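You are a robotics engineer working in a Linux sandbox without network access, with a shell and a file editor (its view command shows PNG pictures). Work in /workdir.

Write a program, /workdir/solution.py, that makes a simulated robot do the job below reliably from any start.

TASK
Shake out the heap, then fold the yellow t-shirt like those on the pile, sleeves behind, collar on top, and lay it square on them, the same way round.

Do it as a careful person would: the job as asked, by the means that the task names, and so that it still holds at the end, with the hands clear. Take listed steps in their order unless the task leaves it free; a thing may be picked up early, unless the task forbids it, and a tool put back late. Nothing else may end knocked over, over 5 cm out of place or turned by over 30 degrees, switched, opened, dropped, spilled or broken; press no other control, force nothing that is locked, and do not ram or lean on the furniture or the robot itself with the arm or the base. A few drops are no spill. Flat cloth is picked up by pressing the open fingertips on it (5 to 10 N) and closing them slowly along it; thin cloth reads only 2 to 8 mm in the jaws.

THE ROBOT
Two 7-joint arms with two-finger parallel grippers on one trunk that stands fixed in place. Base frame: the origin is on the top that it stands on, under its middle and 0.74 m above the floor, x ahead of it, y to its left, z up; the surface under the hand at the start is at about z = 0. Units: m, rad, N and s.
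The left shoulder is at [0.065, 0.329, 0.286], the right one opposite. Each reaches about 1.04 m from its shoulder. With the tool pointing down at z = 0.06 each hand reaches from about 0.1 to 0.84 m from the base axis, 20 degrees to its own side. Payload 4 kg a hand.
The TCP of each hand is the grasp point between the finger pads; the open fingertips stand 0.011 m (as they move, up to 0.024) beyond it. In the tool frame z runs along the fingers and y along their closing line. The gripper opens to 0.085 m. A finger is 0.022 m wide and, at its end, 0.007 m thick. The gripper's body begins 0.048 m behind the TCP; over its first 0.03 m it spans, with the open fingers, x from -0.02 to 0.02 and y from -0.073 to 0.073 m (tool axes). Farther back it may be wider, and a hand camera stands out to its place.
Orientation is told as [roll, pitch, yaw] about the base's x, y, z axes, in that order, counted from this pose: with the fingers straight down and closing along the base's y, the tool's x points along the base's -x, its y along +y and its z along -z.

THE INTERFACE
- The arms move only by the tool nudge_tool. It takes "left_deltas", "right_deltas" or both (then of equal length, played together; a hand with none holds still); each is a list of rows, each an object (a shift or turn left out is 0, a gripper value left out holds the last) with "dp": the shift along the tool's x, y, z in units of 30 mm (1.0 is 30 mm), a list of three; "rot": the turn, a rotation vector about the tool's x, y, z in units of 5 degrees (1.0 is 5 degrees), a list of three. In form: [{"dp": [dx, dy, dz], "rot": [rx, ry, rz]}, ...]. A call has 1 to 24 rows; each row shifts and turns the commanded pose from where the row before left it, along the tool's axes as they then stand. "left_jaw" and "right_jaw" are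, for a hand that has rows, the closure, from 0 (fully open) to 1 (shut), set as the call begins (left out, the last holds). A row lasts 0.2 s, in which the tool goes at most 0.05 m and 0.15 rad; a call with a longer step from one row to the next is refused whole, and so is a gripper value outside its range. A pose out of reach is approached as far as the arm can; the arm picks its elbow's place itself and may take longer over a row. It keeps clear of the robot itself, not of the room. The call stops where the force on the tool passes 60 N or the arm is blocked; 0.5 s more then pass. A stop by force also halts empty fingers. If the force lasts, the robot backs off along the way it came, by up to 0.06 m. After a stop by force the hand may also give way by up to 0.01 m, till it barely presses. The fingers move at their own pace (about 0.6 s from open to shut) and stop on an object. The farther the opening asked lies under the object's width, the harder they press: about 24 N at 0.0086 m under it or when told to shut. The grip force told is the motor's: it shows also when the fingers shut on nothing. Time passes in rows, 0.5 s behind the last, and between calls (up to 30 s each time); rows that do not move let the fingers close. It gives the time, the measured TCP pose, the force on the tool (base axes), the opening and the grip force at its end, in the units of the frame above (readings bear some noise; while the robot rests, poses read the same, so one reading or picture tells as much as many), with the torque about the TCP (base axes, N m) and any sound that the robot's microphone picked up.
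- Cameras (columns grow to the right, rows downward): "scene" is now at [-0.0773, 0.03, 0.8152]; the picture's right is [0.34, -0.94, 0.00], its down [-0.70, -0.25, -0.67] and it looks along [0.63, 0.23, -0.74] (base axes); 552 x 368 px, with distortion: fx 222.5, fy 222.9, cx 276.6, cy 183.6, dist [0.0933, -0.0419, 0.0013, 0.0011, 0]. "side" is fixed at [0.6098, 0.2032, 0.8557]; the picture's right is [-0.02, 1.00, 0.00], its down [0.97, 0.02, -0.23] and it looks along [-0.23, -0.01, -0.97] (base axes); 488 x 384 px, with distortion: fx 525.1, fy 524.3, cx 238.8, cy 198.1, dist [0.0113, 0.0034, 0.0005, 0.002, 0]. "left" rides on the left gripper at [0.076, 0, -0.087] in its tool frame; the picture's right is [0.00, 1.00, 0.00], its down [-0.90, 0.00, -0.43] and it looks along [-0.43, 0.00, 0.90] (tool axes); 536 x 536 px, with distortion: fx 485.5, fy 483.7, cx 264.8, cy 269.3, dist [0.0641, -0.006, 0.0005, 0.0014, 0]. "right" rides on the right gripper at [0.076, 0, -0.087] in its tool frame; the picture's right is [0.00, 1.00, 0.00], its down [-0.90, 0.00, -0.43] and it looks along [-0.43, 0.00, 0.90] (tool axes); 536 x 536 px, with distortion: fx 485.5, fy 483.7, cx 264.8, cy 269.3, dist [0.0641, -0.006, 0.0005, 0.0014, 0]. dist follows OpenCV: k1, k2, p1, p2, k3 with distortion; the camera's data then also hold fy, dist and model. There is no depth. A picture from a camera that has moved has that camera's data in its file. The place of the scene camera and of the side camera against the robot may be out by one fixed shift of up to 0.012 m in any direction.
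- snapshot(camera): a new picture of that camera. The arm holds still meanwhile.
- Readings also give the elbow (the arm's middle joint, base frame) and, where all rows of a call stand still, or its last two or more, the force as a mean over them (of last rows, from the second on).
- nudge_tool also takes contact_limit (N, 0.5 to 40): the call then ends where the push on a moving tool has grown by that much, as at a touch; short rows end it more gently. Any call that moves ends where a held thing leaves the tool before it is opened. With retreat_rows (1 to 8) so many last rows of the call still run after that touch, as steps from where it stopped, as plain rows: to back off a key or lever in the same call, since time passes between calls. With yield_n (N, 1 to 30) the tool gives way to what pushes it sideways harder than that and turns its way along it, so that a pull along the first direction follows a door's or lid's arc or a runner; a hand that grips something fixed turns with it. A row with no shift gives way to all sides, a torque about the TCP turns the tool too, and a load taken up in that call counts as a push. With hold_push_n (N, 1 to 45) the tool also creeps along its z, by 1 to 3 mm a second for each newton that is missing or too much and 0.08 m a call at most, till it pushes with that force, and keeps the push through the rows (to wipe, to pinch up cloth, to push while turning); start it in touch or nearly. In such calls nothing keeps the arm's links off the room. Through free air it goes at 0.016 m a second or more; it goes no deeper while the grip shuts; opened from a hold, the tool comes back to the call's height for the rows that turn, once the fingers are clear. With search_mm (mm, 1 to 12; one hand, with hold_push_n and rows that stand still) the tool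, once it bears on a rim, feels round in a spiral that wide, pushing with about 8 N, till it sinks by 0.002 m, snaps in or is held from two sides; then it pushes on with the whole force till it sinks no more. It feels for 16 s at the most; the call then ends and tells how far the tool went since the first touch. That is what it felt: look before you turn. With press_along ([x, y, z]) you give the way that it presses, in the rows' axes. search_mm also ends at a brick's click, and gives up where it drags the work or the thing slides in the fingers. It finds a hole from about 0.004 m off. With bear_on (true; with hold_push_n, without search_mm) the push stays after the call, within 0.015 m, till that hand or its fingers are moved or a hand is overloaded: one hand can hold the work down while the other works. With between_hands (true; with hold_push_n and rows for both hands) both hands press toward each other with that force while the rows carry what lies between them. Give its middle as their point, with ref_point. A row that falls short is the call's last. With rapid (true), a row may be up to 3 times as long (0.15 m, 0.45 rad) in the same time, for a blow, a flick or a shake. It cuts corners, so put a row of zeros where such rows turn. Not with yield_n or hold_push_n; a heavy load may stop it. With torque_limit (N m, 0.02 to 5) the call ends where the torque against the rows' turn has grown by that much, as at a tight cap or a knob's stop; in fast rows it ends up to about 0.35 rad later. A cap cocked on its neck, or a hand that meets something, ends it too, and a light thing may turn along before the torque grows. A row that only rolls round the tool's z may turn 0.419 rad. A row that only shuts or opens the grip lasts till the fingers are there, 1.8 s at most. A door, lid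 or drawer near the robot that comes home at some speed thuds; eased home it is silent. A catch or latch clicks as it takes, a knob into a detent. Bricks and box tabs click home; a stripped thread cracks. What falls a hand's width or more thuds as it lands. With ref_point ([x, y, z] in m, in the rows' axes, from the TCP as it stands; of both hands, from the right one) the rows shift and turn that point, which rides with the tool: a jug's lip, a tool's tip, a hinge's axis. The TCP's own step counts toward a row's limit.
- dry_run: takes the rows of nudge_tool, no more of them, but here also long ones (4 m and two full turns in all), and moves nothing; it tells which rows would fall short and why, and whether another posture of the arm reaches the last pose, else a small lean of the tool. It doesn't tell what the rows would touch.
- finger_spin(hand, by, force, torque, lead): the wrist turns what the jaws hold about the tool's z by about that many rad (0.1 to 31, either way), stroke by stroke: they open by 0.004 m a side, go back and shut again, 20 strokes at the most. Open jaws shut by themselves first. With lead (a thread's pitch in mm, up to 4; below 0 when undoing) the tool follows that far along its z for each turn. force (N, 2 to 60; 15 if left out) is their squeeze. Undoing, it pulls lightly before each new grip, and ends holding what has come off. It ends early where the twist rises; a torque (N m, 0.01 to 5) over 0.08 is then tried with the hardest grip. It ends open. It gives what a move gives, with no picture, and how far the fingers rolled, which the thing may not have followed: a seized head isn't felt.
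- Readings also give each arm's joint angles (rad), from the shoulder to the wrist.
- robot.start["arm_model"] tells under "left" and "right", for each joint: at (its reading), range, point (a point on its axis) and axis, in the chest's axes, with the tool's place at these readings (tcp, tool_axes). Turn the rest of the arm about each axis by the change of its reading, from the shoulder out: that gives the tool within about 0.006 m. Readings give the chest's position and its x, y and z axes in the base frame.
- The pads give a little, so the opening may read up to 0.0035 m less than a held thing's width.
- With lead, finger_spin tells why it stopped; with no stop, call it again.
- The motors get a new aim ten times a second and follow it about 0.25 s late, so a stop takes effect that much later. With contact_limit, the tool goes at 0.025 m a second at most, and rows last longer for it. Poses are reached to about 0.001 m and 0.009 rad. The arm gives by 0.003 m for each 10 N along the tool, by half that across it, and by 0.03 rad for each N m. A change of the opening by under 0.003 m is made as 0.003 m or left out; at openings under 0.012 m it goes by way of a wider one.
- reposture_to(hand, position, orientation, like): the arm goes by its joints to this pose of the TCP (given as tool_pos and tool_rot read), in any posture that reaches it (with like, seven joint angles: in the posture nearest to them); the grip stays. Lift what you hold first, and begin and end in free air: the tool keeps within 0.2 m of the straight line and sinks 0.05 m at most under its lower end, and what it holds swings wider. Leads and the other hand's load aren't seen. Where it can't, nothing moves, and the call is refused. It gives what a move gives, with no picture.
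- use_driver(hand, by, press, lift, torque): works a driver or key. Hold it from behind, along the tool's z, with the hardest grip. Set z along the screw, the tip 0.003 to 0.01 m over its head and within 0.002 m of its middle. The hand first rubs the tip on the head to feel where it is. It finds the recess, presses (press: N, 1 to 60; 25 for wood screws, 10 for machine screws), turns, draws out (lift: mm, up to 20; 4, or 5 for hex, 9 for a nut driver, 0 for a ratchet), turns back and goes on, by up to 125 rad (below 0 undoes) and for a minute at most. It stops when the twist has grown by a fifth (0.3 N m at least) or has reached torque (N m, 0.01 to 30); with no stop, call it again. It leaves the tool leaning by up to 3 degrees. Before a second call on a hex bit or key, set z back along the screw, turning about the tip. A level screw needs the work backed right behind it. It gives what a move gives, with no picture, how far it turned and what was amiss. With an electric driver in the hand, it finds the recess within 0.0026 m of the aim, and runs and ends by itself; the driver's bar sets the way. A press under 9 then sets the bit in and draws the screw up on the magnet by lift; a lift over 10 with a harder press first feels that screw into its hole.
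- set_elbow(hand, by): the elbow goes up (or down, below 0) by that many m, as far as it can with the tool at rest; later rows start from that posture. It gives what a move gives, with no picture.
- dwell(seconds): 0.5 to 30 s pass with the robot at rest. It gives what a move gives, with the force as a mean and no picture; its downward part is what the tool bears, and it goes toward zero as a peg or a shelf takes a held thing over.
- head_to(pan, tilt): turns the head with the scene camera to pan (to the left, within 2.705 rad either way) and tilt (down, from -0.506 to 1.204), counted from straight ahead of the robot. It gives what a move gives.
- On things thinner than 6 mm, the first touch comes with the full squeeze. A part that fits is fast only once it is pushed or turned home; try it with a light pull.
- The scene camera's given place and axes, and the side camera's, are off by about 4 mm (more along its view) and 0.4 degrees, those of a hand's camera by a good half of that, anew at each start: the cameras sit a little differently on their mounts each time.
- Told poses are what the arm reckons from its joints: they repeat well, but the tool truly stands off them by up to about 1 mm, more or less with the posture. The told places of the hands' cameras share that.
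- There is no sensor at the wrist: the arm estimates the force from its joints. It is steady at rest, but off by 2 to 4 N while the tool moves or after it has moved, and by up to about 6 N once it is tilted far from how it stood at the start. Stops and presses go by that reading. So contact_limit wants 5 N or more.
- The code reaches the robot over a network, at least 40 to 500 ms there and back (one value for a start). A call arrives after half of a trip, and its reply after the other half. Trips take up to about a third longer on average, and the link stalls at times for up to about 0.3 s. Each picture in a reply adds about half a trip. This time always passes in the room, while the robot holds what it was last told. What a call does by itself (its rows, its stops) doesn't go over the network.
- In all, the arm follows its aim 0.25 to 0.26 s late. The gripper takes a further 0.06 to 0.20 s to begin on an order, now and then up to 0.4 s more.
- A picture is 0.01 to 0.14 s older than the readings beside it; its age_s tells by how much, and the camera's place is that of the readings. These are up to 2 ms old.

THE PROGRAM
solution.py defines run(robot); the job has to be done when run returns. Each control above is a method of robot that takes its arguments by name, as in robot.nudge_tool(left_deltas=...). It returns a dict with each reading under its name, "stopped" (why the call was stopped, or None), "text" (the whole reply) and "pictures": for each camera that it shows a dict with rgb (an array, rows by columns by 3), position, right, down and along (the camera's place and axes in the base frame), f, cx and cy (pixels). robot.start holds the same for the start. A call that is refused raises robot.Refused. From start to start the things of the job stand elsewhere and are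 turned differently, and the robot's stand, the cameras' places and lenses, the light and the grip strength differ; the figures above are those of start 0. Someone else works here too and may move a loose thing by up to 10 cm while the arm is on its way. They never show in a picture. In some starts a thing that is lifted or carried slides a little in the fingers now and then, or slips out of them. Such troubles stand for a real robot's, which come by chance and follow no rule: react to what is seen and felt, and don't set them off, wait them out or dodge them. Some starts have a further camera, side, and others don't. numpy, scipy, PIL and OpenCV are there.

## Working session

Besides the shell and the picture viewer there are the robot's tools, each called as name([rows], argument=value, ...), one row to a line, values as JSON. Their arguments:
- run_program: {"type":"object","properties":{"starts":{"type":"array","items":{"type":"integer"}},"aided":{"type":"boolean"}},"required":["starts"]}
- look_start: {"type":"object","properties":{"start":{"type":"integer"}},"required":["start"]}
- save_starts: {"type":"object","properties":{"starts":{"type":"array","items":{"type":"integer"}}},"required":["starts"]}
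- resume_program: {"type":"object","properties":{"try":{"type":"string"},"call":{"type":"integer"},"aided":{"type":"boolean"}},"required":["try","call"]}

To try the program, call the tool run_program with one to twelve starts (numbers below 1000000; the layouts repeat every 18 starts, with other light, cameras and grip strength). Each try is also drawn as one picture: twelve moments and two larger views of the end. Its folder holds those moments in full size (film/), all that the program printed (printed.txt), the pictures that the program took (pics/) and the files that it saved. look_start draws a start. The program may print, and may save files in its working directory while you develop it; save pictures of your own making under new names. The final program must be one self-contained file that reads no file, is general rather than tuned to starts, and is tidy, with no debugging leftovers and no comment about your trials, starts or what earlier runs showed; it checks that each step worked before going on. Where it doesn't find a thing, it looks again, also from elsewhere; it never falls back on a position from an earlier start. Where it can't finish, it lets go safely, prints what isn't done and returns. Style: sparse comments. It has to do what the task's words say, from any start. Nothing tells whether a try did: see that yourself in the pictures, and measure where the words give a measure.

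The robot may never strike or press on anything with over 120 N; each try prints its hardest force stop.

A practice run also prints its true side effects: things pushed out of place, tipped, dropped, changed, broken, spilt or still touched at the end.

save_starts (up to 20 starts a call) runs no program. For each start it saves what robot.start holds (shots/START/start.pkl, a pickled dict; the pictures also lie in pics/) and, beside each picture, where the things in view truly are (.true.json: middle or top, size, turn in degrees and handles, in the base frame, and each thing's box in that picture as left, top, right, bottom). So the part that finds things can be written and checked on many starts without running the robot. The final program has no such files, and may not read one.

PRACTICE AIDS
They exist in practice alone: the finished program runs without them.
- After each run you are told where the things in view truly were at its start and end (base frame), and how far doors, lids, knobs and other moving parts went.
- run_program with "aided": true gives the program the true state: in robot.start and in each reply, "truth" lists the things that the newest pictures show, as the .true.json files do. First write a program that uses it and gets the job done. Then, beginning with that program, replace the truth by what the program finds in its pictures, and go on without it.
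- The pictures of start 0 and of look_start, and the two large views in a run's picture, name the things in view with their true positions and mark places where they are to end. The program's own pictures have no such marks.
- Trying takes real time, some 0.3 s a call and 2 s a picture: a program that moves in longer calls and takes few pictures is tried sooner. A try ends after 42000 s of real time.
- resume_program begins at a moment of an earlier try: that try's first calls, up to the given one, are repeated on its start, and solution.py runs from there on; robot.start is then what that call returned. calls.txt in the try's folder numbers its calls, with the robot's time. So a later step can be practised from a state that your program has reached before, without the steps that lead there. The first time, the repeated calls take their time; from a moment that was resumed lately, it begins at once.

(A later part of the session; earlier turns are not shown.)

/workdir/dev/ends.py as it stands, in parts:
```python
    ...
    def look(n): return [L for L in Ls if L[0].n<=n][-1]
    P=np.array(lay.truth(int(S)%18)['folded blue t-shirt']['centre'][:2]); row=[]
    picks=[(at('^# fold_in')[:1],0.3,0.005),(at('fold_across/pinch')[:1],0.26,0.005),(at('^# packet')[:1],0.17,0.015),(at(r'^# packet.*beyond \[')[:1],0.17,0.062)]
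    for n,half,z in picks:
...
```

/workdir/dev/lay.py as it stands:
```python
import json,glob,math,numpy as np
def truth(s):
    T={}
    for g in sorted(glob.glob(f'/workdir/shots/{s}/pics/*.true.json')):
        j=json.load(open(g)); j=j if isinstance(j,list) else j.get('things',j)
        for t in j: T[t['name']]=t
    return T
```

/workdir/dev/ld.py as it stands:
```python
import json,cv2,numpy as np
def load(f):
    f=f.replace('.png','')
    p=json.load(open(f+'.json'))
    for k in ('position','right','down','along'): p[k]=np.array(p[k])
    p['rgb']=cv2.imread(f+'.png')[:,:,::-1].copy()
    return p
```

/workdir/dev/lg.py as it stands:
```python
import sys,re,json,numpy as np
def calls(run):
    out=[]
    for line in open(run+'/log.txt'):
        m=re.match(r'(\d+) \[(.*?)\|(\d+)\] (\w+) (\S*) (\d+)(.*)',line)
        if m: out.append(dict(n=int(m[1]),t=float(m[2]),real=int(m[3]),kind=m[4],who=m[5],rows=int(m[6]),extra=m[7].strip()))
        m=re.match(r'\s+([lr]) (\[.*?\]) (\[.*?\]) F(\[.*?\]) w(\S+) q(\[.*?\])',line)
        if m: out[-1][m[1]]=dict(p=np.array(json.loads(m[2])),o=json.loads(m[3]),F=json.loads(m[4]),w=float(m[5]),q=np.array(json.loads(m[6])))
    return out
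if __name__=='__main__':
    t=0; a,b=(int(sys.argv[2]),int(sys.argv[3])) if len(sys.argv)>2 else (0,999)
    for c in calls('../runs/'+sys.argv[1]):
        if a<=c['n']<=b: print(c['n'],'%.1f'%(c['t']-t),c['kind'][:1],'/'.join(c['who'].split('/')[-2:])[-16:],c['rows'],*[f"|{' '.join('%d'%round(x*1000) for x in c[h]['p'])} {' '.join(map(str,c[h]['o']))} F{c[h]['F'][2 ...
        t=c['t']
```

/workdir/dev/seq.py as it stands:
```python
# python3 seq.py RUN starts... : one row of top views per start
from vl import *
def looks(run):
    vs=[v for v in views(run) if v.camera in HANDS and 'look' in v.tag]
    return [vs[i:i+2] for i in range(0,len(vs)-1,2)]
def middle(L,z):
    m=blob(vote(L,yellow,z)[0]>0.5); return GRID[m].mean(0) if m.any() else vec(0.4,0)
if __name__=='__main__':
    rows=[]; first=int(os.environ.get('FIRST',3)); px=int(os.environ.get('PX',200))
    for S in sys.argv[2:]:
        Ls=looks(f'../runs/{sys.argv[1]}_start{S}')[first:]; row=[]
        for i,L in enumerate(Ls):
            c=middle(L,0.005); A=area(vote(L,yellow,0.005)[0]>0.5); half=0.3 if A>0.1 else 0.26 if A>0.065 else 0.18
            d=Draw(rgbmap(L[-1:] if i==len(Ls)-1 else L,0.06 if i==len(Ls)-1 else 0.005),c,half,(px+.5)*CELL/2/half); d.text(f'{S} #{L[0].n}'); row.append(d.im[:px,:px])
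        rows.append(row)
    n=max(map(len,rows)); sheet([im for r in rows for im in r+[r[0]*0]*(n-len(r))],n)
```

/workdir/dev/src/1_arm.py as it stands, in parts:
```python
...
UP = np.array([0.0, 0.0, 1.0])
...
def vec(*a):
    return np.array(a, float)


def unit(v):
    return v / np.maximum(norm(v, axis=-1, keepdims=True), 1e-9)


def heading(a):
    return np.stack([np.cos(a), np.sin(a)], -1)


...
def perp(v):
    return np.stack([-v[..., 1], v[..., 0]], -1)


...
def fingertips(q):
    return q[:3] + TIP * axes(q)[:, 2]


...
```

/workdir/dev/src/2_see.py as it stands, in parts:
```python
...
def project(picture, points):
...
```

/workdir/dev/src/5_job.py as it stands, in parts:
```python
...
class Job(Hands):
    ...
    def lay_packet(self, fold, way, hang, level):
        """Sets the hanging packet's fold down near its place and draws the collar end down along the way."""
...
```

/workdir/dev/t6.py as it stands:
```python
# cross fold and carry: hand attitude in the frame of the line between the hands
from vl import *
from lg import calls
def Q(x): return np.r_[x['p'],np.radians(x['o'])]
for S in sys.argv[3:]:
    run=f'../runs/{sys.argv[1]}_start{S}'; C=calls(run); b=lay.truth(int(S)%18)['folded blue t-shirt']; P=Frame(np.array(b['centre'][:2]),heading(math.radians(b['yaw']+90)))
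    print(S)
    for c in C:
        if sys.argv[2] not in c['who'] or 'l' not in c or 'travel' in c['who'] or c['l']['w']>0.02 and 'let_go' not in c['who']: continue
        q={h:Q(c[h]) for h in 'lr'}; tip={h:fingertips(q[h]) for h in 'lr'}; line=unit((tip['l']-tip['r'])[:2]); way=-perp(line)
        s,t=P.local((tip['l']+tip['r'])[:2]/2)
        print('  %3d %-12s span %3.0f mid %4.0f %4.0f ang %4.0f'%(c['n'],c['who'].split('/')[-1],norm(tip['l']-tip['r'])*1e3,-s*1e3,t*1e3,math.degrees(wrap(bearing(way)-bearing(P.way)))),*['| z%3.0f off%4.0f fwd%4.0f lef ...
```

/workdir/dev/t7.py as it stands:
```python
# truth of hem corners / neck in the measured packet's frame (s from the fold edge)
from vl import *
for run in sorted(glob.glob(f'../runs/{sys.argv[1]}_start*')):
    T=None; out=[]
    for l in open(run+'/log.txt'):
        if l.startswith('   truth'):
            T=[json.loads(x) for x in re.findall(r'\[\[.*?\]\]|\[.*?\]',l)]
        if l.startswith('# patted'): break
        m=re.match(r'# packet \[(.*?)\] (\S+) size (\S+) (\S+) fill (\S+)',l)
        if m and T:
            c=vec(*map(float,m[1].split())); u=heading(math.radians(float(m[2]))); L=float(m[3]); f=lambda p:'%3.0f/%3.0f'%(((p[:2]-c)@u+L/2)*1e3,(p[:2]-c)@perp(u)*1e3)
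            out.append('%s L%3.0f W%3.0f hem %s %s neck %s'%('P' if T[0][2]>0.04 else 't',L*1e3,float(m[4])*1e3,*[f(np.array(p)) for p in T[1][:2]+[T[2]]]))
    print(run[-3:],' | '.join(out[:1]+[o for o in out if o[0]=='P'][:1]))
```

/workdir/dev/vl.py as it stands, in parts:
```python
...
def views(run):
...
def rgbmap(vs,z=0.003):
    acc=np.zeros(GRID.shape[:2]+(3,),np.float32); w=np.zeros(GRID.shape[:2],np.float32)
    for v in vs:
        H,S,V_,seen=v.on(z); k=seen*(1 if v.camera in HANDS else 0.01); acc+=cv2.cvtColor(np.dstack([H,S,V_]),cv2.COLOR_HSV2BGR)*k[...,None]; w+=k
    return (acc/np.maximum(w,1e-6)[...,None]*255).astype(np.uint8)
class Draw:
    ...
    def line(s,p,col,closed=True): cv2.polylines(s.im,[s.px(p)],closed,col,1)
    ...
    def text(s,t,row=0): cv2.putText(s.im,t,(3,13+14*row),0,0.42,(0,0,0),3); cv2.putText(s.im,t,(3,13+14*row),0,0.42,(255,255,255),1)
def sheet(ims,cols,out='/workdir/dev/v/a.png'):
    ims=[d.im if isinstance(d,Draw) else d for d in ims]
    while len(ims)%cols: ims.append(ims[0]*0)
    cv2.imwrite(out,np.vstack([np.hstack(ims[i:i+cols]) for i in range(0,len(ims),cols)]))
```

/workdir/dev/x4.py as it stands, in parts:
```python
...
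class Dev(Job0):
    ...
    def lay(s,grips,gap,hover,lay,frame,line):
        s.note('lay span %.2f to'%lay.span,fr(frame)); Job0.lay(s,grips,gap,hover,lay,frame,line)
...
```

View /workdir/dev/v/a.png

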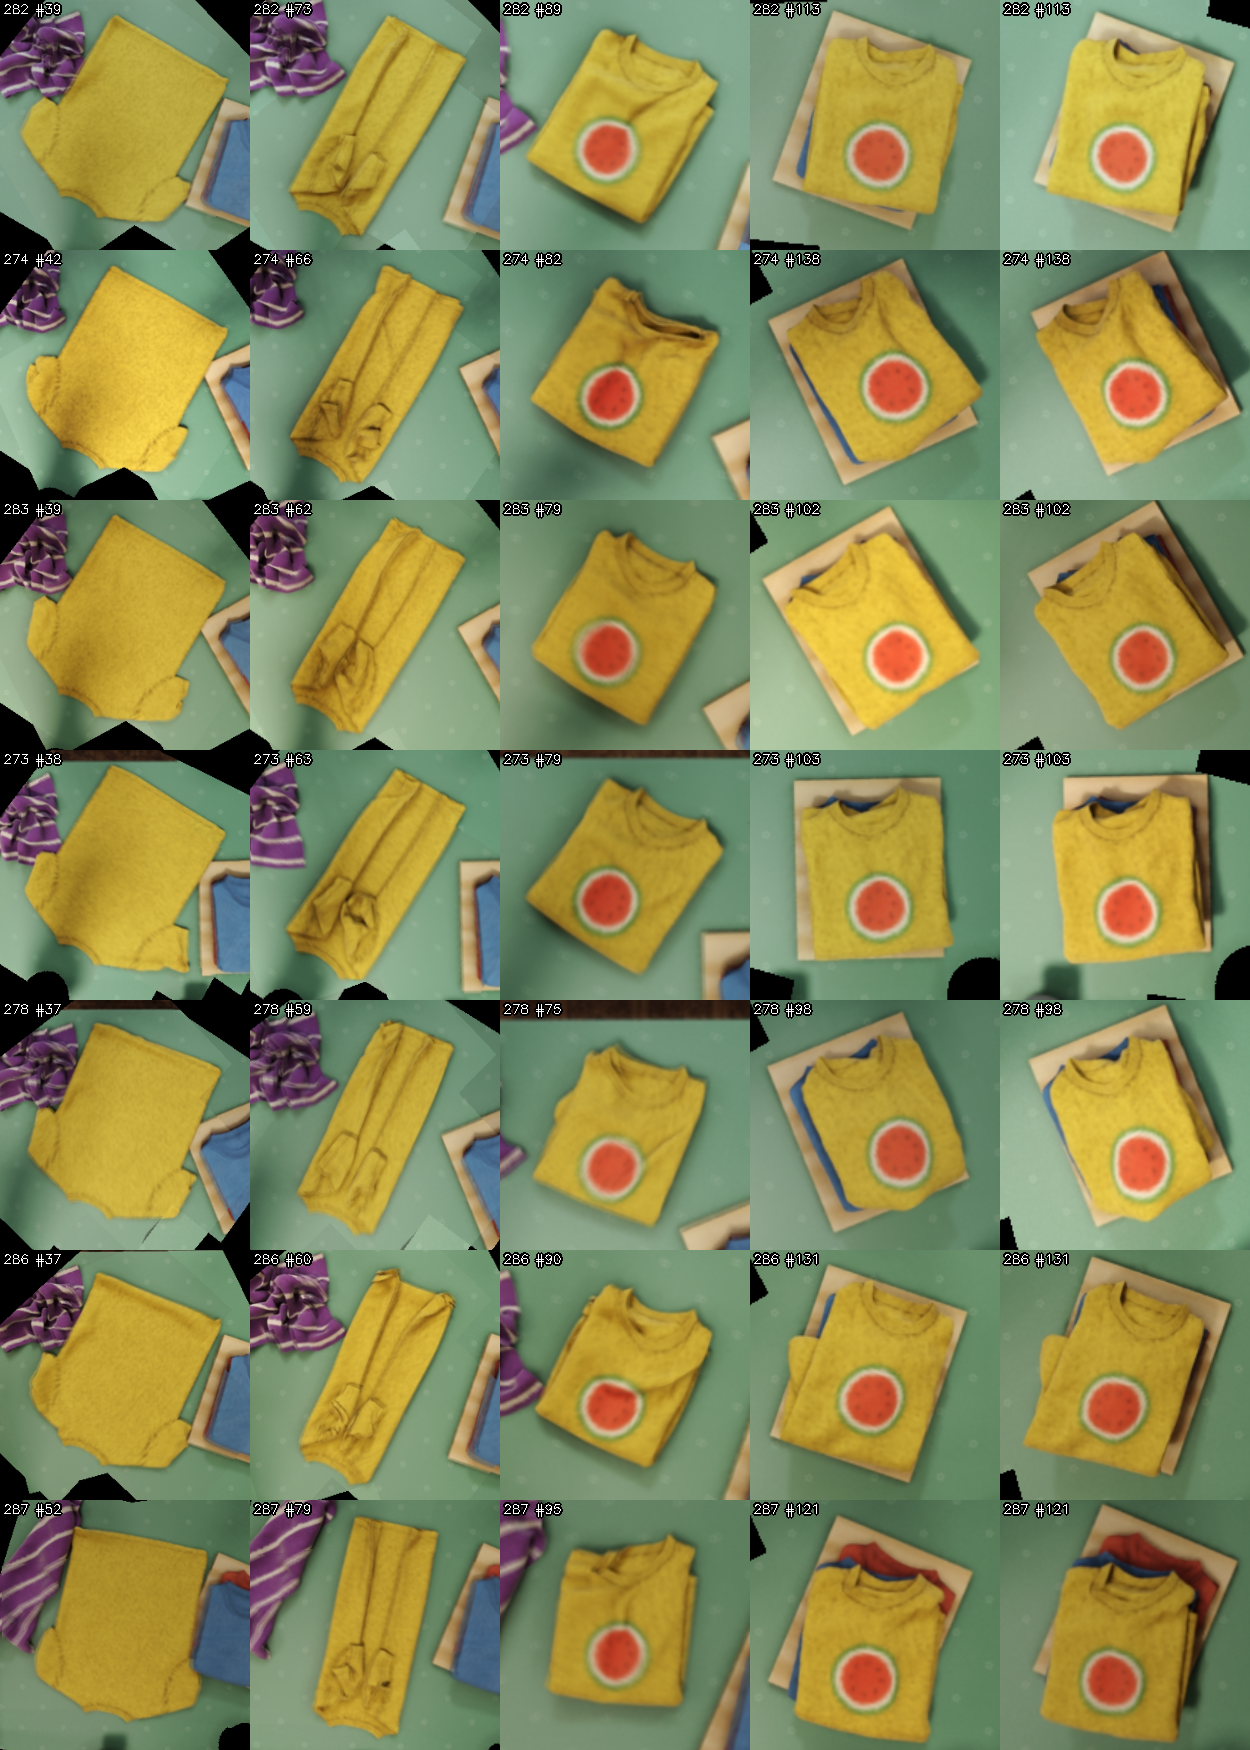

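```bash
cd /workdir/dev; python3 t6.py 013 carry_packet 270 288 284 302 282 300 274 283 273 278 286 287 2>&1 | grep -E "^[0-9]|pinch " | cut -c1-130; python3 t7.py 013; ls old; grep -n '"""' old/src008/5_job.py | cut -c1-150 | tail -14
```

```text
270
   98 pinch        span 136 mid  338  107 ang  -45 | z  7 off   0 fwd  -9 left   0 w 9.1 | z  9 off  -6 fwd  -8 left  11 w 9.1 
288
   95 pinch        span 135 mid  357  102 ang  -49 | z  8 off  -5 fwd  -8 left   1 w 8.8 | z 11 off   1 fwd  -9 left  16 w 9.6 
284
   96 pinch        span 126 mid  343  199 ang  -21 | z  8 off   8 fwd  -7 left -17 w 8.1 | z  9 off  -4 fwd  -8 left  16 w10.4 
302
   96 pinch        span 124 mid  331  218 ang  -26 | z  7 off -16 fwd  -4 left   2 w 6.5 | z  9 off -10 fwd  -5 left  17 w 9.1 
282
   97 pinch        span 132 mid  181  276 ang  -14 | z  6 off   2 fwd  -8 left  -5 w 7.6 | z  6 off  -3 fwd  -8 left   7 w 8.4 
300
   94 pinch        span 128 mid  198  266 ang  -12 | z  6 off   6 fwd  -8 left  -6 w 6.7 | z  7 off   1 fwd  -9 left   6 w 8.0 
274
   89 pinch        span 122 mid  305  124 ang  -58 | z  8 off   7 fwd  -6 left -17 w 3.9 | z  8 off  -4 fwd  -7 left  17 w 7.5 
  105 pinch        span 114 mid  295  142 ang  -56 | z  7 off   1 fwd  -9 left -11 w 5.2 | z  7 off   1 fwd -10 left  11 w 8.1 
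  122 pinch        span 105 mid  278  154 ang  -58 | z  8 off   8 fwd  -7 left -11 w 3.9 | z  8 off   2 fwd  -9 left  11 w 8.3 
283
   87 pinch        span 115 mid  315   93 ang  -63 | z  7 off   1 fwd  -9 left -10 w 8.4 | z  9 off   1 fwd  -9 left  11 w 8.4 
273
   87 pinch        span 114 mid  263  185 ang  -36 | z  7 off   1 fwd  -8 left  -6 w 8.0 | z  9 off   2 fwd  -9 left  16 w 8.4 
278
   83 pinch        span 105 mid  333   99 ang  -44 | z  9 off  16 fwd  -4 left -18 w 7.1 | z  7 off  -6 fwd  -8 left   2 w 8.7 
286
   98 pinch        span 121 mid  157  288 ang   -9 | z  8 off  14 fwd  -6 left -12 w 5.3 | z  9 off   2 fwd  -9 left   6 w 8.4 
  115 pinch        span 111 mid  138  286 ang   -9 | z  8 off   1 fwd  -9 left  -0 w 6.5 | z  9 off   2 fwd  -9 left   6 w 8.1 
287
  104 pinch        span 123 mid   75  285 ang   14 | z  6 off  -5 fwd  -8 left  -0 w 7.1 | z  4 off   2 fwd  -9 left   5 w 8.2 
270 t L229 W189 hem 181/ 43 173/-33 neck 217/  4 | P L233 W203 hem 192/ 45 172/-27 neck 218/  8
273 t L226 W188 hem 182/ 14 184/-25 neck 214/ -5 | P L222 W190 hem 172/ 13 175/-24 neck 198/ -1
274 t L214 W187 hem 191/ 28 187/-34 neck 182/ -9 | P L234 W187 hem  58/-78 174/-25 neck 211/-18
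278 t L216 W184 hem 187/ 24 188/-21 neck 204/ -3 | P L233 W174 hem 117/-79 190/-10 neck 210/ -7
282 t L232 W187 hem 179/ 35 182/-29 neck 220/  5 | P L223 W190 hem 177/ 37 171/-27 neck 208/  5
283 t L227 W186 hem 187/ 19 185/-23 neck 214/ 13 | P L225 W190 hem 181/ 18 177/-27 neck 214/ 16
284 t L233 W216 hem 183/ 67 178/-41 neck 211/ -1 | P L236 W210 hem 187/ 67 184/-37 neck 221/ -6
286 t L221 W181 hem 187/ 50 173/-58 neck 202/ -3 | P L240 W203 hem 139/ 98 180/-75 neck 230/-28
287 t L233 W182 hem 176/ 33 173/-35 neck 213/ -9 | P L236 W194 hem 183/ 24 172/-34 neck 211/ -4
288 t L221 W216 hem 180/ 52 174/-53 neck 209/  5 | P L205 W211 hem 172/ 53 154/-56 neck 183/  3
300 t L227 W184 hem 174/ 22 170/-42 neck 207/-10 | P L215 W185 hem 167/ 23 158/-44 neck 193/-10
302 t L208 W196 hem 186/ 19 187/-50 neck 197/-34 | P L202 W192 hem 185/ 36 166/-40 neck 186/-17
e.py
fake.py
lib.py
src008
src009
src011
src011b
src012
src013
45:        """Compares what the hovering hands see with the last look."""
56:        """Takes the cloth at its edge; grips gives each hand's point on the edge and the way inward."""
82:        """Stages for both hands on one edge; a stop is its middle, the line to the left hand, span, height and lean."""
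95:        """Stops that carry the hanging shirt from start to end and turn it to the line."""
105:        """Opens, and draws the fingers out from under the cloth's edge."""
115:        """Lifts the shirt by two points, shakes it, and draws it down along the way till the hands are at end."""
158:        """Gets the shirt to lie flat on its front."""
175:        """Takes the held edge over in an arc, along the way, to each hand's end."""
189:        """Where to take one side: at the hem and at the sleeve."""
```

```bash
cd /workdir/dev; python3 - <<'E'
from seq import *
rows=[]
for S,ks in ((287,(0,1,2,3,4)),(286,(1,2,3,4,5))):
    Ls=looks(f'../runs/013_start{S}')
    for k in ks:
        d=Draw(rgbmap(Ls[k]),(0.42,0.02),0.42,0.68); d.text(f'{S} k{k} #{Ls[k][0].n}'); rows.append(d.im)
sheet(rows,5)
E
grep -E "^# (cloth|lay)" ../runs/013_start287/log.txt | cut -c1-120
```

```text
# cloth area 0.029 motif 0 whole True hem 0.00
# lay span 0.40 to [ 0.61 -0.09] -20.0
# cloth area 0.097 motif 0 whole True hem 1.13 [0.542 0.169] 55.3 False
# lay span 0.28 to [ 0.61 -0.09] -20.0
# cloth area 0.132 motif 0 whole True hem 1.15 [ 0.622 -0.098] -24.2 False
# lay span 0.28 to [ 0.56 -0.08] -10.0
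# cloth area 0.142 motif 0 whole True hem 1.14 [ 0.565 -0.084] -11.0 True
```

View /workdir/dev/v/a.png

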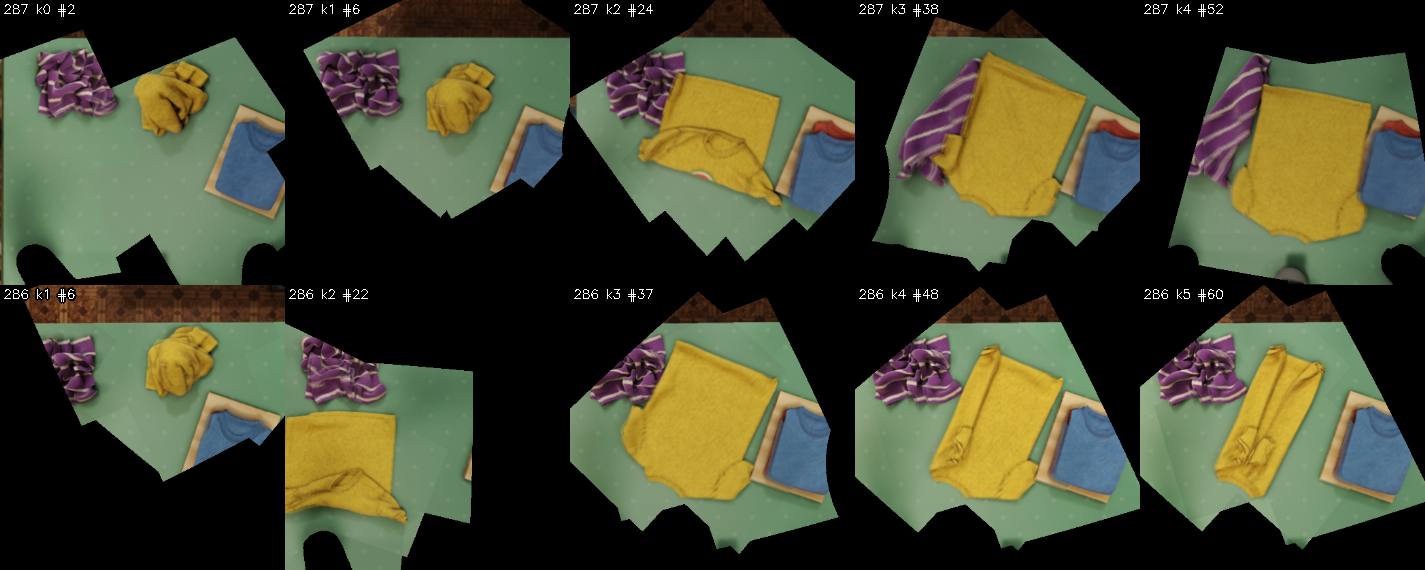

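```bash
cd /workdir/dev; python3 t5.py 013 2>&1| grep -E "^(274|283|273|278|286|287)" | cut -c1-170; python3 t6.py 013 fold_across 270 288 284 302 282 300 274 283 273 278 286 287 2>&1 | grep -E "^[0-9]|pinch " | cut -c1-130 | paste - - 2>/dev/null | head -14; python3 - <<'E'
from seq import *
ims=[]
for S in (274,278,286):
    run=f'../runs/013_start{S}'; vs=views(run); log=open(run+'/log.txt').read()
    n=int(re.search(r'^(\d+) \[.*carry_packet/pinch',log,re.M)[1])
    pre=[v for v in vs if v.n<n][-2:]; post=[v for v in vs if v.n>n][:2]
    for v in pre: 
        c=middle(pre,0.015); d=Draw(rgbmap([v],0.015),c,0.15,2.2); d.text(f'{S} {v.camera} #{v.n}'); ims.append(d.im[:330,:330])
    for v in post: ims.append(cv2.resize(cv2.imread(v.file),(330,330)))
sheet(ims,4)
E
```

```text
273 +1 r s 22 t140> 41 off  26 lean in -3> -5 hemward 15> 14 z 12 w2.4>2.4 =>  74  78 | l s338 t162> 43 off   0 lean in  5> -7 hemward  1> -6 z 21 w3.6>3.6 =>  93  96
273 -1 r s 21 t132> 46 off   1 lean in  5>-12 hemward  0>  0 z 12 w2.4>2.4 =>  84  88 | l s313 t212>-11 off   6 lean in  4>-14 hemward  6> -1 z 21 w2.0>2.0 =>  92  93
274 +1 r s 18 t140> 37 off  26 lean in -8> -2 hemward 20> 18 z 11 w2.3>2.3 =>  95  86 | l s326 t184> 17 off  -0 lean in  4>-12 hemward  0>  0 z 18 w2.3>2.3 =>  90  89
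274 -1 r s 22 t134> 40 off  -0 lean in  5>-11 hemward -5> -5 z 13 w2.3>2.1 =>  89  90 | l s342 t166> 32 off  -0 lean in  4>-12 hemward -0> -0 z 19 w3.6>3.6 =>  91  88
278 +1 r s 17 t134> 42 off  17 lean in -3> -6 hemward 16> 15 z 13 w3.2>3.2 =>  74  80 | l s331 t168> 37 off   0 lean in  5>-11 hemward  1>  1 z 22 w3.7>3.7 =>  90  92
278 -1 r s 19 t133> 46 off  -0 lean in  4>-11 hemward  0> -0 z 10 w3.2>2.8 =>  78  83 | l s342 t179> 21 off  -0 lean in  4>-12 hemward  0>  1 z 20 w3.7>3.7 =>  87  86
283 +1 r s 17 t136> 40 off  26 lean in -9>  0 hemward 24> 23 z 13 w2.8>2.4 =>  84  86 | l s353 t160> 43 off  -0 lean in  4>-11 hemward  0> -1 z 21 w4.1>3.6 =>  87  84
283 -1 r s 21 t131> 39 off   0 lean in  5>-11 hemward -5> -5 z 14 w2.4>2.4 =>  91  92 | l s317 t196>  0 off   0 lean in  5>-12 hemward  0>  0 z 18 w3.2>3.2 =>  90  90
286 +1 r s 17 t139> 39 off  17 lean in -3> -7 hemward 15> 15 z 12 w3.1>3.1 =>  95  95 | l s323 t169> 33 off  -0 lean in  4>-11 hemward -0>  0 z 19 w3.7>3.7 =>  82  78
286 -1 r s 21 t124> 45 off -17 lean in  3>-10 hemward -6> -5 z 12 w3.1>3.1 =>  85  88 | l s339 t175> 16 off  -0 lean in  4>-11 hemward -0>  0 z 19 w3.1>3.1 =>  84  83
287 +1 r s 22 t126> 53 off   0 lean in  2>-11 hemward -5> -5 z  9 w2.7>2.7 =>  88  90 | l s339 t165> 39 off   0 lean in  5>-11 hemward -0> -0 z 20 w3.1>3.1 =>  93  93
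287 -1 r s 22 t129> 47 off -18 lean in -0> -7 hemward-16>-15 z 14 w3.7>3.1 =>  89  89 | l s341 t177> 17 off   6 lean in  3>-10 hemward 11> 10 z 18 w3.7>3.7 =>  90  88
270	   80 pinch        span 143 mid   92  355 ang  -48 | z  5 off  -4 fwd   5 left -11 w 6.5 | z  4 off   2 fwd   6 left   1 w 4.8 
288	   78 pinch        span 151 mid  135  340 ang  -53 | z  4 off  -1 fwd   7 left  -0 w 2.0 | z  4 off   4 fwd   6 left   6 w 4.8 
284	   79 pinch        span 150 mid   12  326 ang  -24 | z  6 off -10 fwd   3 left -21 w 7.5 | z  4 off  -9 fwd   5 left   5 w 6.8 
302	   78 pinch        span 146 mid   23  369 ang  -35 | z  6 off  -4 fwd   6 left -15 w 4.0 | z  6 off -10 fwd   2 left -11 w 4.7 
282	   80 pinch        span 140 mid -168  339 ang  -12 | z  5 off  -5 fwd   5 left -11 w 6.1 | z  4 off   1 fwd   7 left   1 w 4.2 
300	   77 pinch        span 141 mid -148  327 ang  -12 | z  5 off  -5 fwd   5 left -11 w 4.8 | z  4 off   1 fwd   7 left   1 w 4.5 
274	   73 pinch        span 142 mid  106  410 ang  -57 | z  6 off -16 fwd   2 left -16 w 3.1 | z  4 off   2 fwd   7 left   1 w 5.2 
283	   70 pinch        span 139 mid  147  398 ang  -64 | z  5 off  -9 fwd   5 left -11 w 3.6 | z  4 off   2 fwd   7 left   1 w 5.2 
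273	   70 pinch        span 143 mid  -25  376 ang  -36 | z  7 off -16 fwd   1 left -22 w 4.4 | z  3 off   2 fwd   7 left   1 w 5.2 
278	   66 pinch        span 137 mid   96  354 ang  -51 | z  5 off  -1 fwd   6 left  -6 w 3.2 | z  4 off   4 fwd   6 left   7 w 6.4 
286	   68 pinch        span 126 mid -195  328 ang   -8 | z  5 off -16 fwd   4 left -12 w 0.0 | z  4 off   2 fwd   6 left   5 w 4.3 
   80 pinch        span 125 mid -179  324 ang   -8 | z  5 off  -4 fwd   5 left -11 w 3.1 | z  4 off   1 fwd   6 left   5 w 4.7 	287
   86 pinch        span 136 mid -274  216 ang    5 | z  5 off  -0 fwd   4 left  -5 w 3.7 | z  3 off  -6 fwd   7 left   4 w 4.8 	
```

View /workdir/dev/v/a.png

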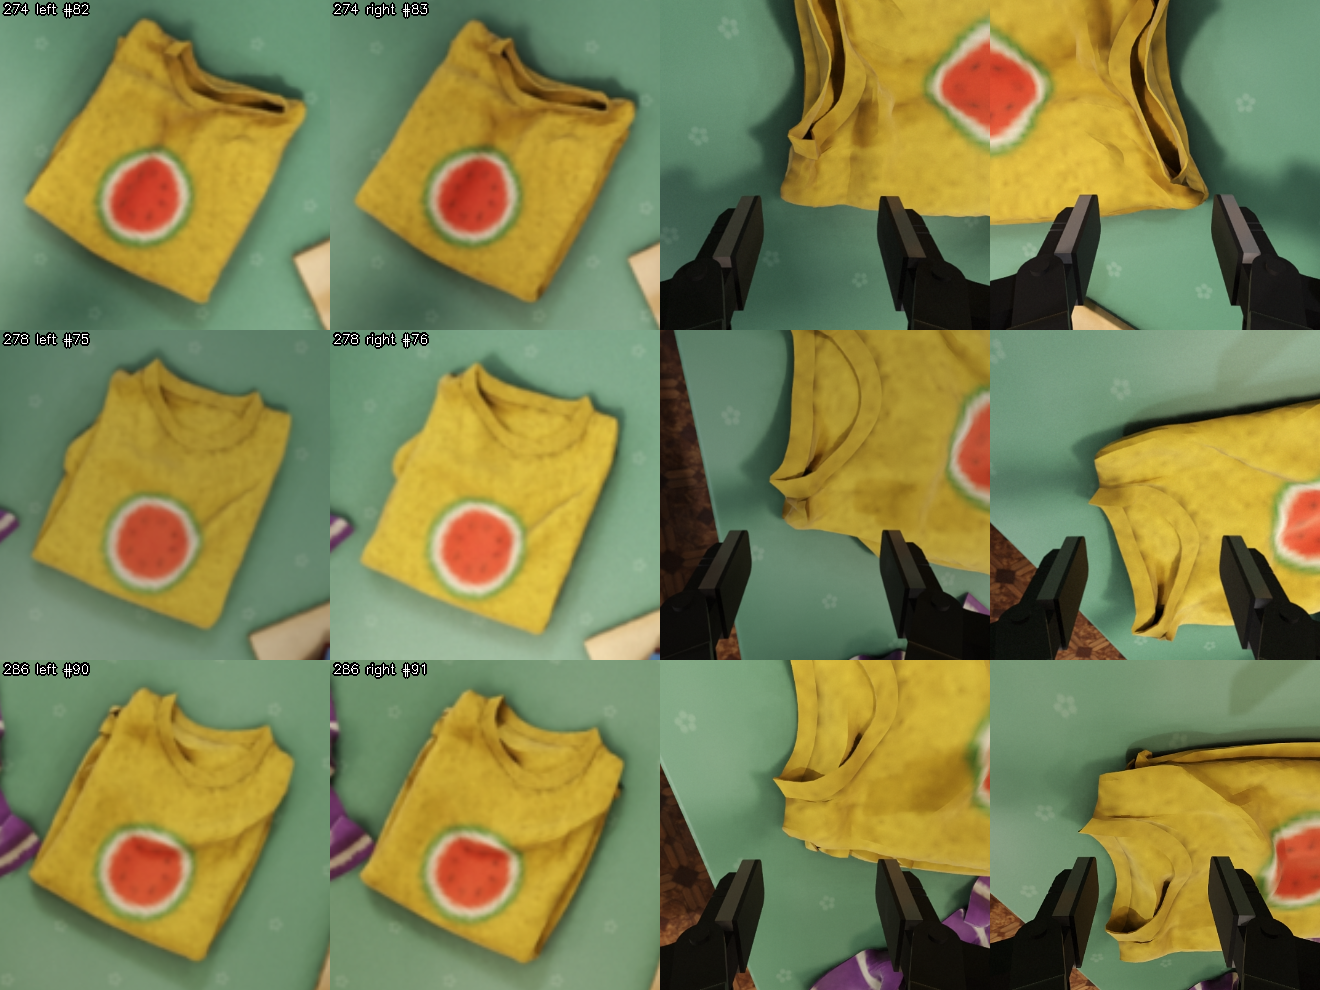

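```bash
cd /workdir/dev; python3 t6.py 013 fold_across 274 287 284 300 282 273 283 2>&1 | cut -c1-130; python3 t6.py 013 carry_packet 282 287 283 273 300 2>&1 | cut -c1-130; grep "^# pile" ../runs/013_start{282,287,283,273,300,270}/log.txt | cut -c9-
```

```text
274
   73 pinch        span 142 mid  106  410 ang  -57 | z  6 off -16 fwd   2 left -16 w 3.1 | z  4 off   2 fwd   7 left   1 w 5.2 
   74 fold_over    span 150 mid  314  106 ang  -55 | z 20 off  16 fwd  -1 left -14 w 3.1 | z 16 off  -1 fwd  -6 left   0 w 4.7 
   75 let_go       span 151 mid  342   65 ang  -55 | z 84 off  17 fwd  -1 left -14 w30.4 | z 79 off  -1 fwd  -6 left   0 w29.9 
287
   86 pinch        span 136 mid -274  216 ang    5 | z  5 off  -0 fwd   4 left  -5 w 3.7 | z  3 off  -6 fwd   7 left   4 w 4.8 
   87 fold_over    span 146 mid   90  284 ang   15 | z 20 off   1 fwd  -5 left  -5 w 3.7 | z 16 off   7 fwd  -7 left   5 w 4.4 
   88 let_go       span 148 mid  138  293 ang   16 | z 83 off   0 fwd  -6 left  -5 w29.6 | z 80 off   6 fwd  -7 left   5 w30.3 
284
   79 pinch        span 150 mid   12  326 ang  -24 | z  6 off -10 fwd   3 left -21 w 7.5 | z  4 off  -9 fwd   5 left   5 w 6.8 
   80 fold_over    span 161 mid  353  188 ang  -20 | z 21 off   9 fwd  -3 left -21 w 6.8 | z 18 off   9 fwd  -7 left   5 w 6.0 
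   81 let_go       span 162 mid  399  169 ang  -20 | z 87 off   9 fwd  -2 left -20 w30.0 | z 81 off  10 fwd  -7 left   5 w30.0 
300
   77 pinch        span 141 mid -148  327 ang  -12 | z  5 off  -5 fwd   5 left -11 w 4.8 | z  4 off   1 fwd   7 left   1 w 4.5 
   78 fold_over    span 150 mid  216  255 ang   -9 | z 21 off   3 fwd  -5 left -10 w 4.5 | z 16 off  -2 fwd  -6 left   0 w 4.5 
   79 let_go       span 150 mid  264  244 ang   -9 | z 86 off   3 fwd  -2 left -16 w30.4 | z 79 off  -2 fwd  -6 left   0 w30.4 
282
   80 pinch        span 140 mid -168  339 ang  -12 | z  5 off  -5 fwd   5 left -11 w 6.1 | z  4 off   1 fwd   7 left   1 w 4.2 
   81 fold_over    span 147 mid  201  268 ang   -9 | z 21 off   4 fwd  -5 left -10 w 4.9 | z 16 off  -2 fwd  -6 left   0 w 4.2 
   82 let_go       span 148 mid  250  259 ang   -9 | z 84 off   4 fwd  -5 left -10 w29.6 | z 78 off  -2 fwd  -6 left   0 w30.0 
273
   70 pinch        span 143 mid  -25  376 ang  -36 | z  7 off -16 fwd   1 left -22 w 4.4 | z  3 off   2 fwd   7 left   1 w 5.2 
   71 fold_over    span 151 mid  276  171 ang  -32 | z 20 off  15 fwd  -0 left -20 w 4.4 | z 15 off  -2 fwd  -6 left   0 w 5.2 
   72 let_go       span 152 mid  318  144 ang  -33 | z 86 off  16 fwd   0 left -20 w30.4 | z 76 off  -1 fwd  -6 left   0 w30.0 
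283
   70 pinch        span 139 mid  147  398 ang  -64 | z  5 off  -9 fwd   5 left -11 w 3.6 | z  4 off   2 fwd   7 left   1 w 5.2 
   71 fold_over    span 149 mid  322   74 ang  -60 | z 19 off  10 fwd  -4 left -10 w 3.2 | z 18 off  -2 fwd  -6 left   0 w 4.8 
   72 let_go       span 150 mid  345   30 ang  -60 | z 84 off  10 fwd  -4 left  -9 w30.4 | z 81 off  -2 fwd  -6 left   0 w30.0 
282
   97 pinch        span 132 mid  181  276 ang  -14 | z  6 off   2 fwd  -8 left  -5 w 7.6 | z  6 off  -3 fwd  -8 left   7 w 8.4 
   98 carry_packet span 134 mid   87  293 ang  -12 | z130 off  -0 fwd  -6 left  -4 w 6.8 | z134 off  -5 fwd   2 left  10 w 8.4 
   99 lay_packet   span 137 mid -101   -2 ang    2 | z253 off  -0 fwd  -8 left -17 w 6.8 | z254 off  -5 fwd  -7 left  -2 w 8.4 
  103 lay_packet   span 144 mid   54   -0 ang    2 | z 71 off  -0 fwd -32 left  -5 w 6.8 | z 74 off  -5 fwd -36 left   8 w 8.4 
  104 let_go       span 146 mid   82   -1 ang    2 | z157 off   0 fwd -23 left -10 w40.7 | z162 off  -5 fwd -36 left   8 w40.3 
287
  104 pinch        span 123 mid   75  285 ang   14 | z  6 off  -5 fwd  -8 left  -0 w 7.1 | z  4 off   2 fwd  -9 left   5 w 8.2 
  105 carry_packet span 128 mid  -16  260 ang   14 | z129 off  -4 fwd  -7 left  -1 w 5.1 | z130 off   2 fwd   0 left   0 w 7.5 
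  106 lay_packet   span 127 mid -126   -6 ang    7 | z239 off  -5 fwd   0 left   0 w 5.1 | z245 off   1 fwd -22 left   1 w 7.5 
  110 lay_packet   span 135 mid   26   10 ang    7 | z 63 off  -5 fwd -15 left -17 w 5.4 | z 64 off   1 fwd -34 left  -0 w 7.1 
  111 let_go       span 136 mid   54   13 ang    7 | z143 off  -5 fwd -14 left -22 w40.5 | z151 off   1 fwd -34 left   0 w40.5 
283
   87 pinch        span 115 mid  315   93 ang  -63 | z  7 off   1 fwd  -9 left -10 w 8.4 | z  9 off   1 fwd  -9 left  11 w 8.4 
   88 carry_packet span 116 mid  269  174 ang  -62 | z130 off  -0 fwd  -2 left -10 w 7.6 | z137 off  -0 fwd -17 left  14 w 7.6 
   89 lay_packet   span 117 mid  -98   -1 ang    1 | z242 off   0 fwd   2 left -10 w 7.1 | z246 off   0 fwd  -8 left  13 w 7.1 
   93 lay_packet   span 124 mid   54    0 ang    1 | z 65 off   1 fwd -32 left -10 w 7.1 | z 69 off   1 fwd -36 left  10 w 7.1 
   94 let_go       span 126 mid   82    0 ang    1 | z150 off  -0 fwd -32 left  -9 w40.0 | z157 off  -0 fwd -27 left  12 w40.5 
273
   87 pinch        span 114 mid  263  185 ang  -36 | z  7 off   1 fwd  -8 left  -6 w 8.0 | z  9 off   2 fwd  -9 left  16 w 8.4 
   88 carry_packet span 116 mid  187  236 ang  -34 | z129 off  -1 fwd  -2 left -10 w 7.6 | z135 off  -1 fwd -17 left  14 w 8.0 
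   89 lay_packet   span 119 mid  -93    6 ang   -1 | z244 off  -1 fwd  -0 left -14 w 7.2 | z248 off   0 fwd -28 left   7 w 8.0 
   93 lay_packet   span 125 mid   55    1 ang   -1 | z 70 off  -1 fwd -35 left -14 w 7.2 | z 70 off   0 fwd -35 left   7 w 8.0 
   94 let_go       span 125 mid   83   -0 ang   -1 | z156 off  -1 fwd -35 left -13 w40.0 | z156 off  -0 fwd -34 left   8 w40.0 
300
   94 pinch        span 128 mid  198  266 ang  -12 | z  6 off   6 fwd  -8 left  -6 w 6.7 | z  7 off   1 fwd  -9 left   6 w 8.0 
   95 carry_packet span 134 mid  109  282 ang  -10 | z128 off   4 fwd  -3 left -10 w 6.4 | z128 off  -1 fwd  -3 left   6 w 7.7 
   96 lay_packet   span 134 mid  -96   -0 ang    1 | z249 off   4 fwd  -9 left -17 w 6.4 | z247 off  -1 fwd  -7 left  -2 w 7.7 
  100 lay_packet   span 142 mid   53    1 ang    1 | z 71 off   4 fwd -32 left  -6 w 6.1 | z 74 off  -1 fwd -36 left   7 w 7.0 
  101 let_go       span 142 mid   81    1 ang    1 | z156 off   5 fwd -24 left -10 w40.0 | z161 off  -1 fwd -36 left   7 w40.3 
013_start282/log.txt:# pile [ 0.3243 -0.0827] -18.7 top 0.057 size 0.216 0.184
013_start287/log.txt:# pile [ 0.3408 -0.2962] -15.8 top 0.048 size 0.221 0.188
013_start283/log.txt:# pile [ 0.3565 -0.1667] 31.2 top 0.049 size 0.217 0.186
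013_start273/log.txt:# pile [ 0.255 -0.146] 0.0 top 0.050 size 0.222 0.184
013_start300/log.txt:# pile [ 0.3275 -0.0835] -18.4 top 0.057 size 0.215 0.183
013_start270/log.txt:# pile [ 0.35   -0.0281] 26.6 top 0.049 size 0.220 0.184
```

```bash
cd /workdir/dev; cat > hg.py <<'E'
# hanging packet as seen by the scene camera, rectified onto the vertical plane through the hands
from seq import *
ims=[]
for S in sys.argv[2:]:
    run=f'../runs/{sys.argv[1]}_start{S}'; vs=views(run); log=open(run+'/log.txt').read()
    m=re.search(r'^(\d+) \[.*carry_packet/lay_packet.*\n(.*)\n(.*)\n',log,re.M); n=int(m[1])
    tips=[]
    for l in m[2],m[3]:
        g=re.match(r'\s+([lr]) (\[.*?\]) (\[.*?\])',l); tips.append(fingertips(np.r_[json.loads(g[2]),np.radians(json.loads(g[3]))]))
    v=[v for v in vs if v.n>n and v.camera=='scene'][0]; mid=(tips[0]+tips[1])/2; u=unit((tips[0]-tips[1])*[1,1,0])
    a,b=np.meshgrid(np.linspace(0.14,-0.14,240),np.linspace(0.06,-0.27,283))
    px=project(v.picture,mid+a[...,None]*u+b[...,None]*UP)[0].astype(np.float32)
    im=cv2.remap(np.ascontiguousarray(v.picture['rgb'][...,::-1]),px,None,cv2.INTER_CUBIC)
    for x in (-0.094,0,0.094): cv2.line(im,(int(120-x*857),0),(int(120-x*857),283),(0,0,255),1)
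    cv2.putText(im,S,(3,13),0,0.45,(255,255,255),1); ims.append(im)
sheet(ims,6)
E
python3 hg.py 013 282 287 274 278 286 283 273 300 270 284 288 302
```

```text
(no output)
```

View /workdir/dev/v/a.png

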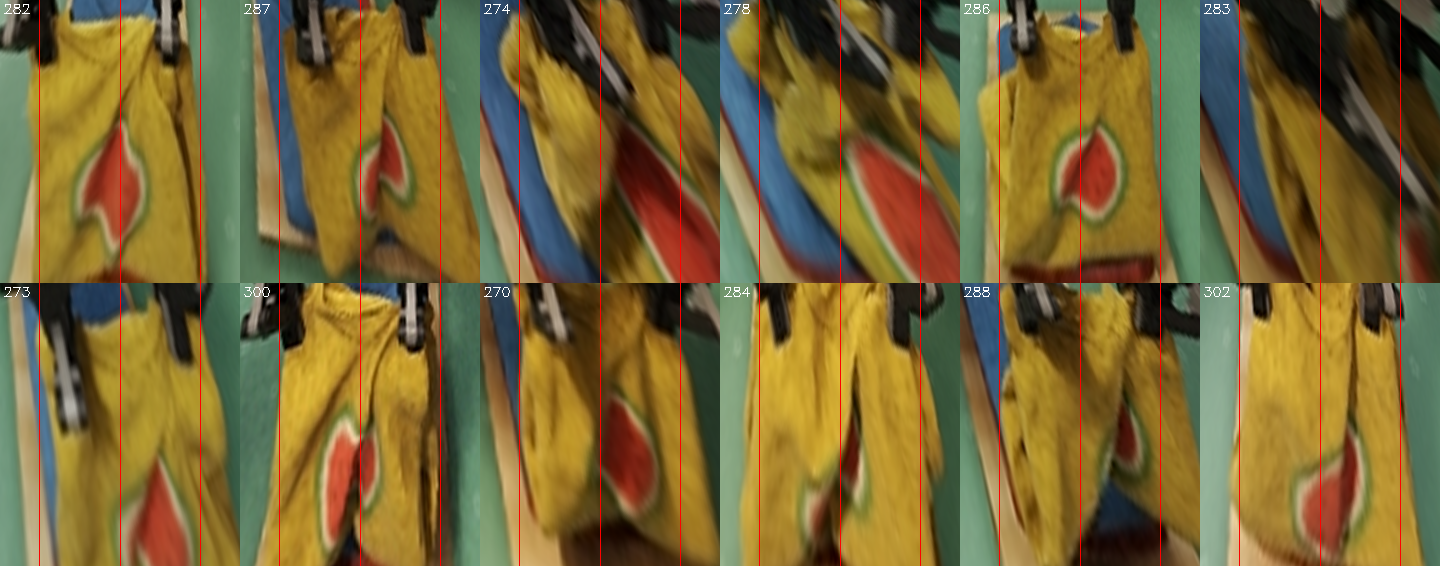

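```bash
cd /workdir/dev; cat > tr.py <<'E'
# true corners of the laid shirt against the true pile rectangle (mm beyond: along, across), from aided logs
from vl import *
for R in sys.argv[1:]:
  for run in sorted(glob.glob(f'../runs/{R}_start*')):
    S=int(run.split('start')[1]); T=None; got=None
    for l in open(run+'/log.txt'):
        if l.startswith('   truth'): T=l
        if re.match(r'# packet.*beyond \[',l): got=l; break
    if not got: continue
    J=[json.loads(x) for x in re.findall(r'\[\[.*?\]\]|\[.*?\]',T)]; b=lay.truth(S%18)['folded blue t-shirt']; c=vec(*b['centre'][:2]); u=heading(math.radians(b['yaw']+90))
    M=np.array([u,perp(u)]).T; C=(np.array(J[3])[:,:2]-c)@M; C=C[np.argsort(np.arctan2(C[:,1],C[:,0]))]; n=(vec(*J[2][:2])-c)@M; m=(vec(*J[0][:2])-c)@M
    B=(np.abs(C)-[0.1145,0.0945])*1e3
    print(S,'L%-2d'%(S%18),'foldR %3.0f/%3.0f colR %3.0f/%3.0f colL %3.0f/%3.0f foldL %3.0f/%3.0f'%tuple(B.ravel()),'neck %3.0f/%3.0f mid %3.0f/%3.0f'%(*n*1e3,*m*1e3),'top',re.search(r'\] (\S+) (\S+) C',T)[2],'|',got.split('beyond')[1].strip().replace(' ',''))
E
python3 tr.py 012 013
```

```text
252 L0  foldR  -7/  6 colR -34/ 12 colL -29/  3 foldL  -2/  3 neck  71/ 14 mid -15/  5 top 0.087 | [[-20,27],[-15,14],[1,19],[7,21]]
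253 L1  foldR -19/  8 colR -34/  3 colL -20/-13 foldL -21/ -7 neck  96/ -8 mid   1/ -9 top 0.088 | [[6,-1],[-11,18],[-1,0],[-18,17]]
254 L2  foldR  -1/-15 colR -56/-12 colL -20/ -5 foldL -23/ 20 neck  68/ 29 mid -12/ 12 top 0.089 | [[-6,13],[-16,5],[11,-5],[1,23]]
255 L3  foldR  -7/  2 colR -25/ -0 colL -31/-18 foldL  -6/ -6 neck  87/-21 mid -10/ -1 top 0.089 | [[-6,8],[-3,4],[2,7],[5,5]]
258 L6  foldR -13/  0 colR -30/-28 colL -20/-18 foldL  -6/-11 neck  70/  0 mid -11/ -0 top 0.088 | [[-14,1],[-12,2],[0,4],[2,-1]]
259 L7  foldR -15/ 11 colR -16/ -5 colL -36/ -6 foldL  -3/-15 neck 101/ -1 mid  -9/ -5 top 0.085 | [[-6,14],[8,6],[-6,20],[7,-1]]
260 L8  foldR -17/  8 colR -19/-32 colL -49/  1 foldL   3/-21 neck  78/  6 mid -10/ -3 top 0.092 | [[-18,7],[-1,-3],[-5,15],[12,-11]]
261 L9  foldR -28/ 20 colR  -6/-13 colL -24/-18 foldL -14/-22 neck 102/ -1 mid   2/-15 top 0.088 | [[-6,2],[-6,9],[-8,9],[-8,2]]
262 L10 foldR  -9/ -3 colR -15/-22 colL -26/-15 foldL -12/  6 neck  97/-13 mid  -7/  0 top 0.088 | [[5,-1],[-1,7],[4,0],[-2,6]]
263 L11 foldR  -8/-26 colR -15/-16 colL -18/-19 foldL -20/ 14 neck 101/ -7 mid  -5/  7 top 0.09 | [[14,-6],[-1,13],[3,-5],[-12,12]]
266 L14 foldR -27/  8 colR -35/ -6 colL -40/ -4 foldL  -8/ -1 neck  96/ 19 mid  -8/ -2 top 0.088 | [[-2,14],[6,11],[-1,19],[6,6]]
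270 L0  foldR  -3/  1 colR -19/ -6 colL -17/  0 foldL -12/ -3 neck 101/  5 mid  -9/ -2 top 0.085 | [[4,10],[10,9],[3,16],[9,3]]
273 L3  foldR -15/  8 colR -10/-10 colL -21/ -4 foldL   1/ -9 neck  88/  2 mid  -7/ -1 top 0.084 | [[-8,9],[8,-3],[-9,16],[7,-10]]
274 L4  foldR -26/ 19 colR   2/-19 colL -12/-11 foldL -16/-27 neck 104/-15 mid  -8/-19 top 0.097 | [[0,6],[25,-6],[-11,26],[14,-26]]
278 L8  foldR  -5/ -9 colR -23/ -4 colL -29/-25 foldL -24/-25 neck  90/-16 mid -20/-17 top 0.103 | [[2,-20],[1,7],[13,5],[12,-19]]
282 L12 foldR -24/ 12 colR  -0/-21 colL -26/  1 foldL  -0/-27 neck 101/ 10 mid  -2/ -8 top 0.085 | [[-5,11],[23,-7],[-18,25],[9,-21]]
283 L13 foldR  -9/  4 colR -11/-22 colL -26/ -3 foldL   0/-20 neck  98/ 19 mid -12/  0 top 0.085 | [[-1,8],[8,-3],[0,7],[8,-2]]
284 L14 foldR  -1/ -4 colR -26/ -1 colL -44/ 16 foldL  -4/ 12 neck 100/ -5 mid -13/  4 top 0.085 | [[7,15],[6,13],[10,12],[9,16]]
286 L16 foldR  -3/-13 colR  -8/-20 colL -18/-15 foldL   5/ -1 neck 110/ -6 mid -19/  4 top 0.094 | [[7,29],[14,-11],[9,-2],[16,20]]
287 L17 foldR   6/ 27 colR -40/-27 colL -78/  9 foldL  40/-44 neck  61/  9 mid -44/ -9 top 0.088 | [[-12,5],[13,-1],[0,30],[25,-26]]
288 L0  foldR -23/ 10 colR -12/-11 colL -35/  4 foldL -18/  7 neck  84/ 11 mid  -4/  0 top 0.086 | [[-8,18],[1,6],[-17,14],[-8,9]]
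300 L12 foldR -13/-11 colR -18/ -4 colL -11/-22 foldL  -6/ -9 neck  92/-11 mid  -4/ -1 top 0.09 | [[3,1],[3,2],[-3,2],[-3,1]]
302 L14 foldR -25/ -8 colR   1/-23 colL  -9/-13 foldL -46/ 10 neck  98/-21 mid   9/  1 top 0.093 | [[12,-4],[1,14],[-13,2],[-25,8]]
```

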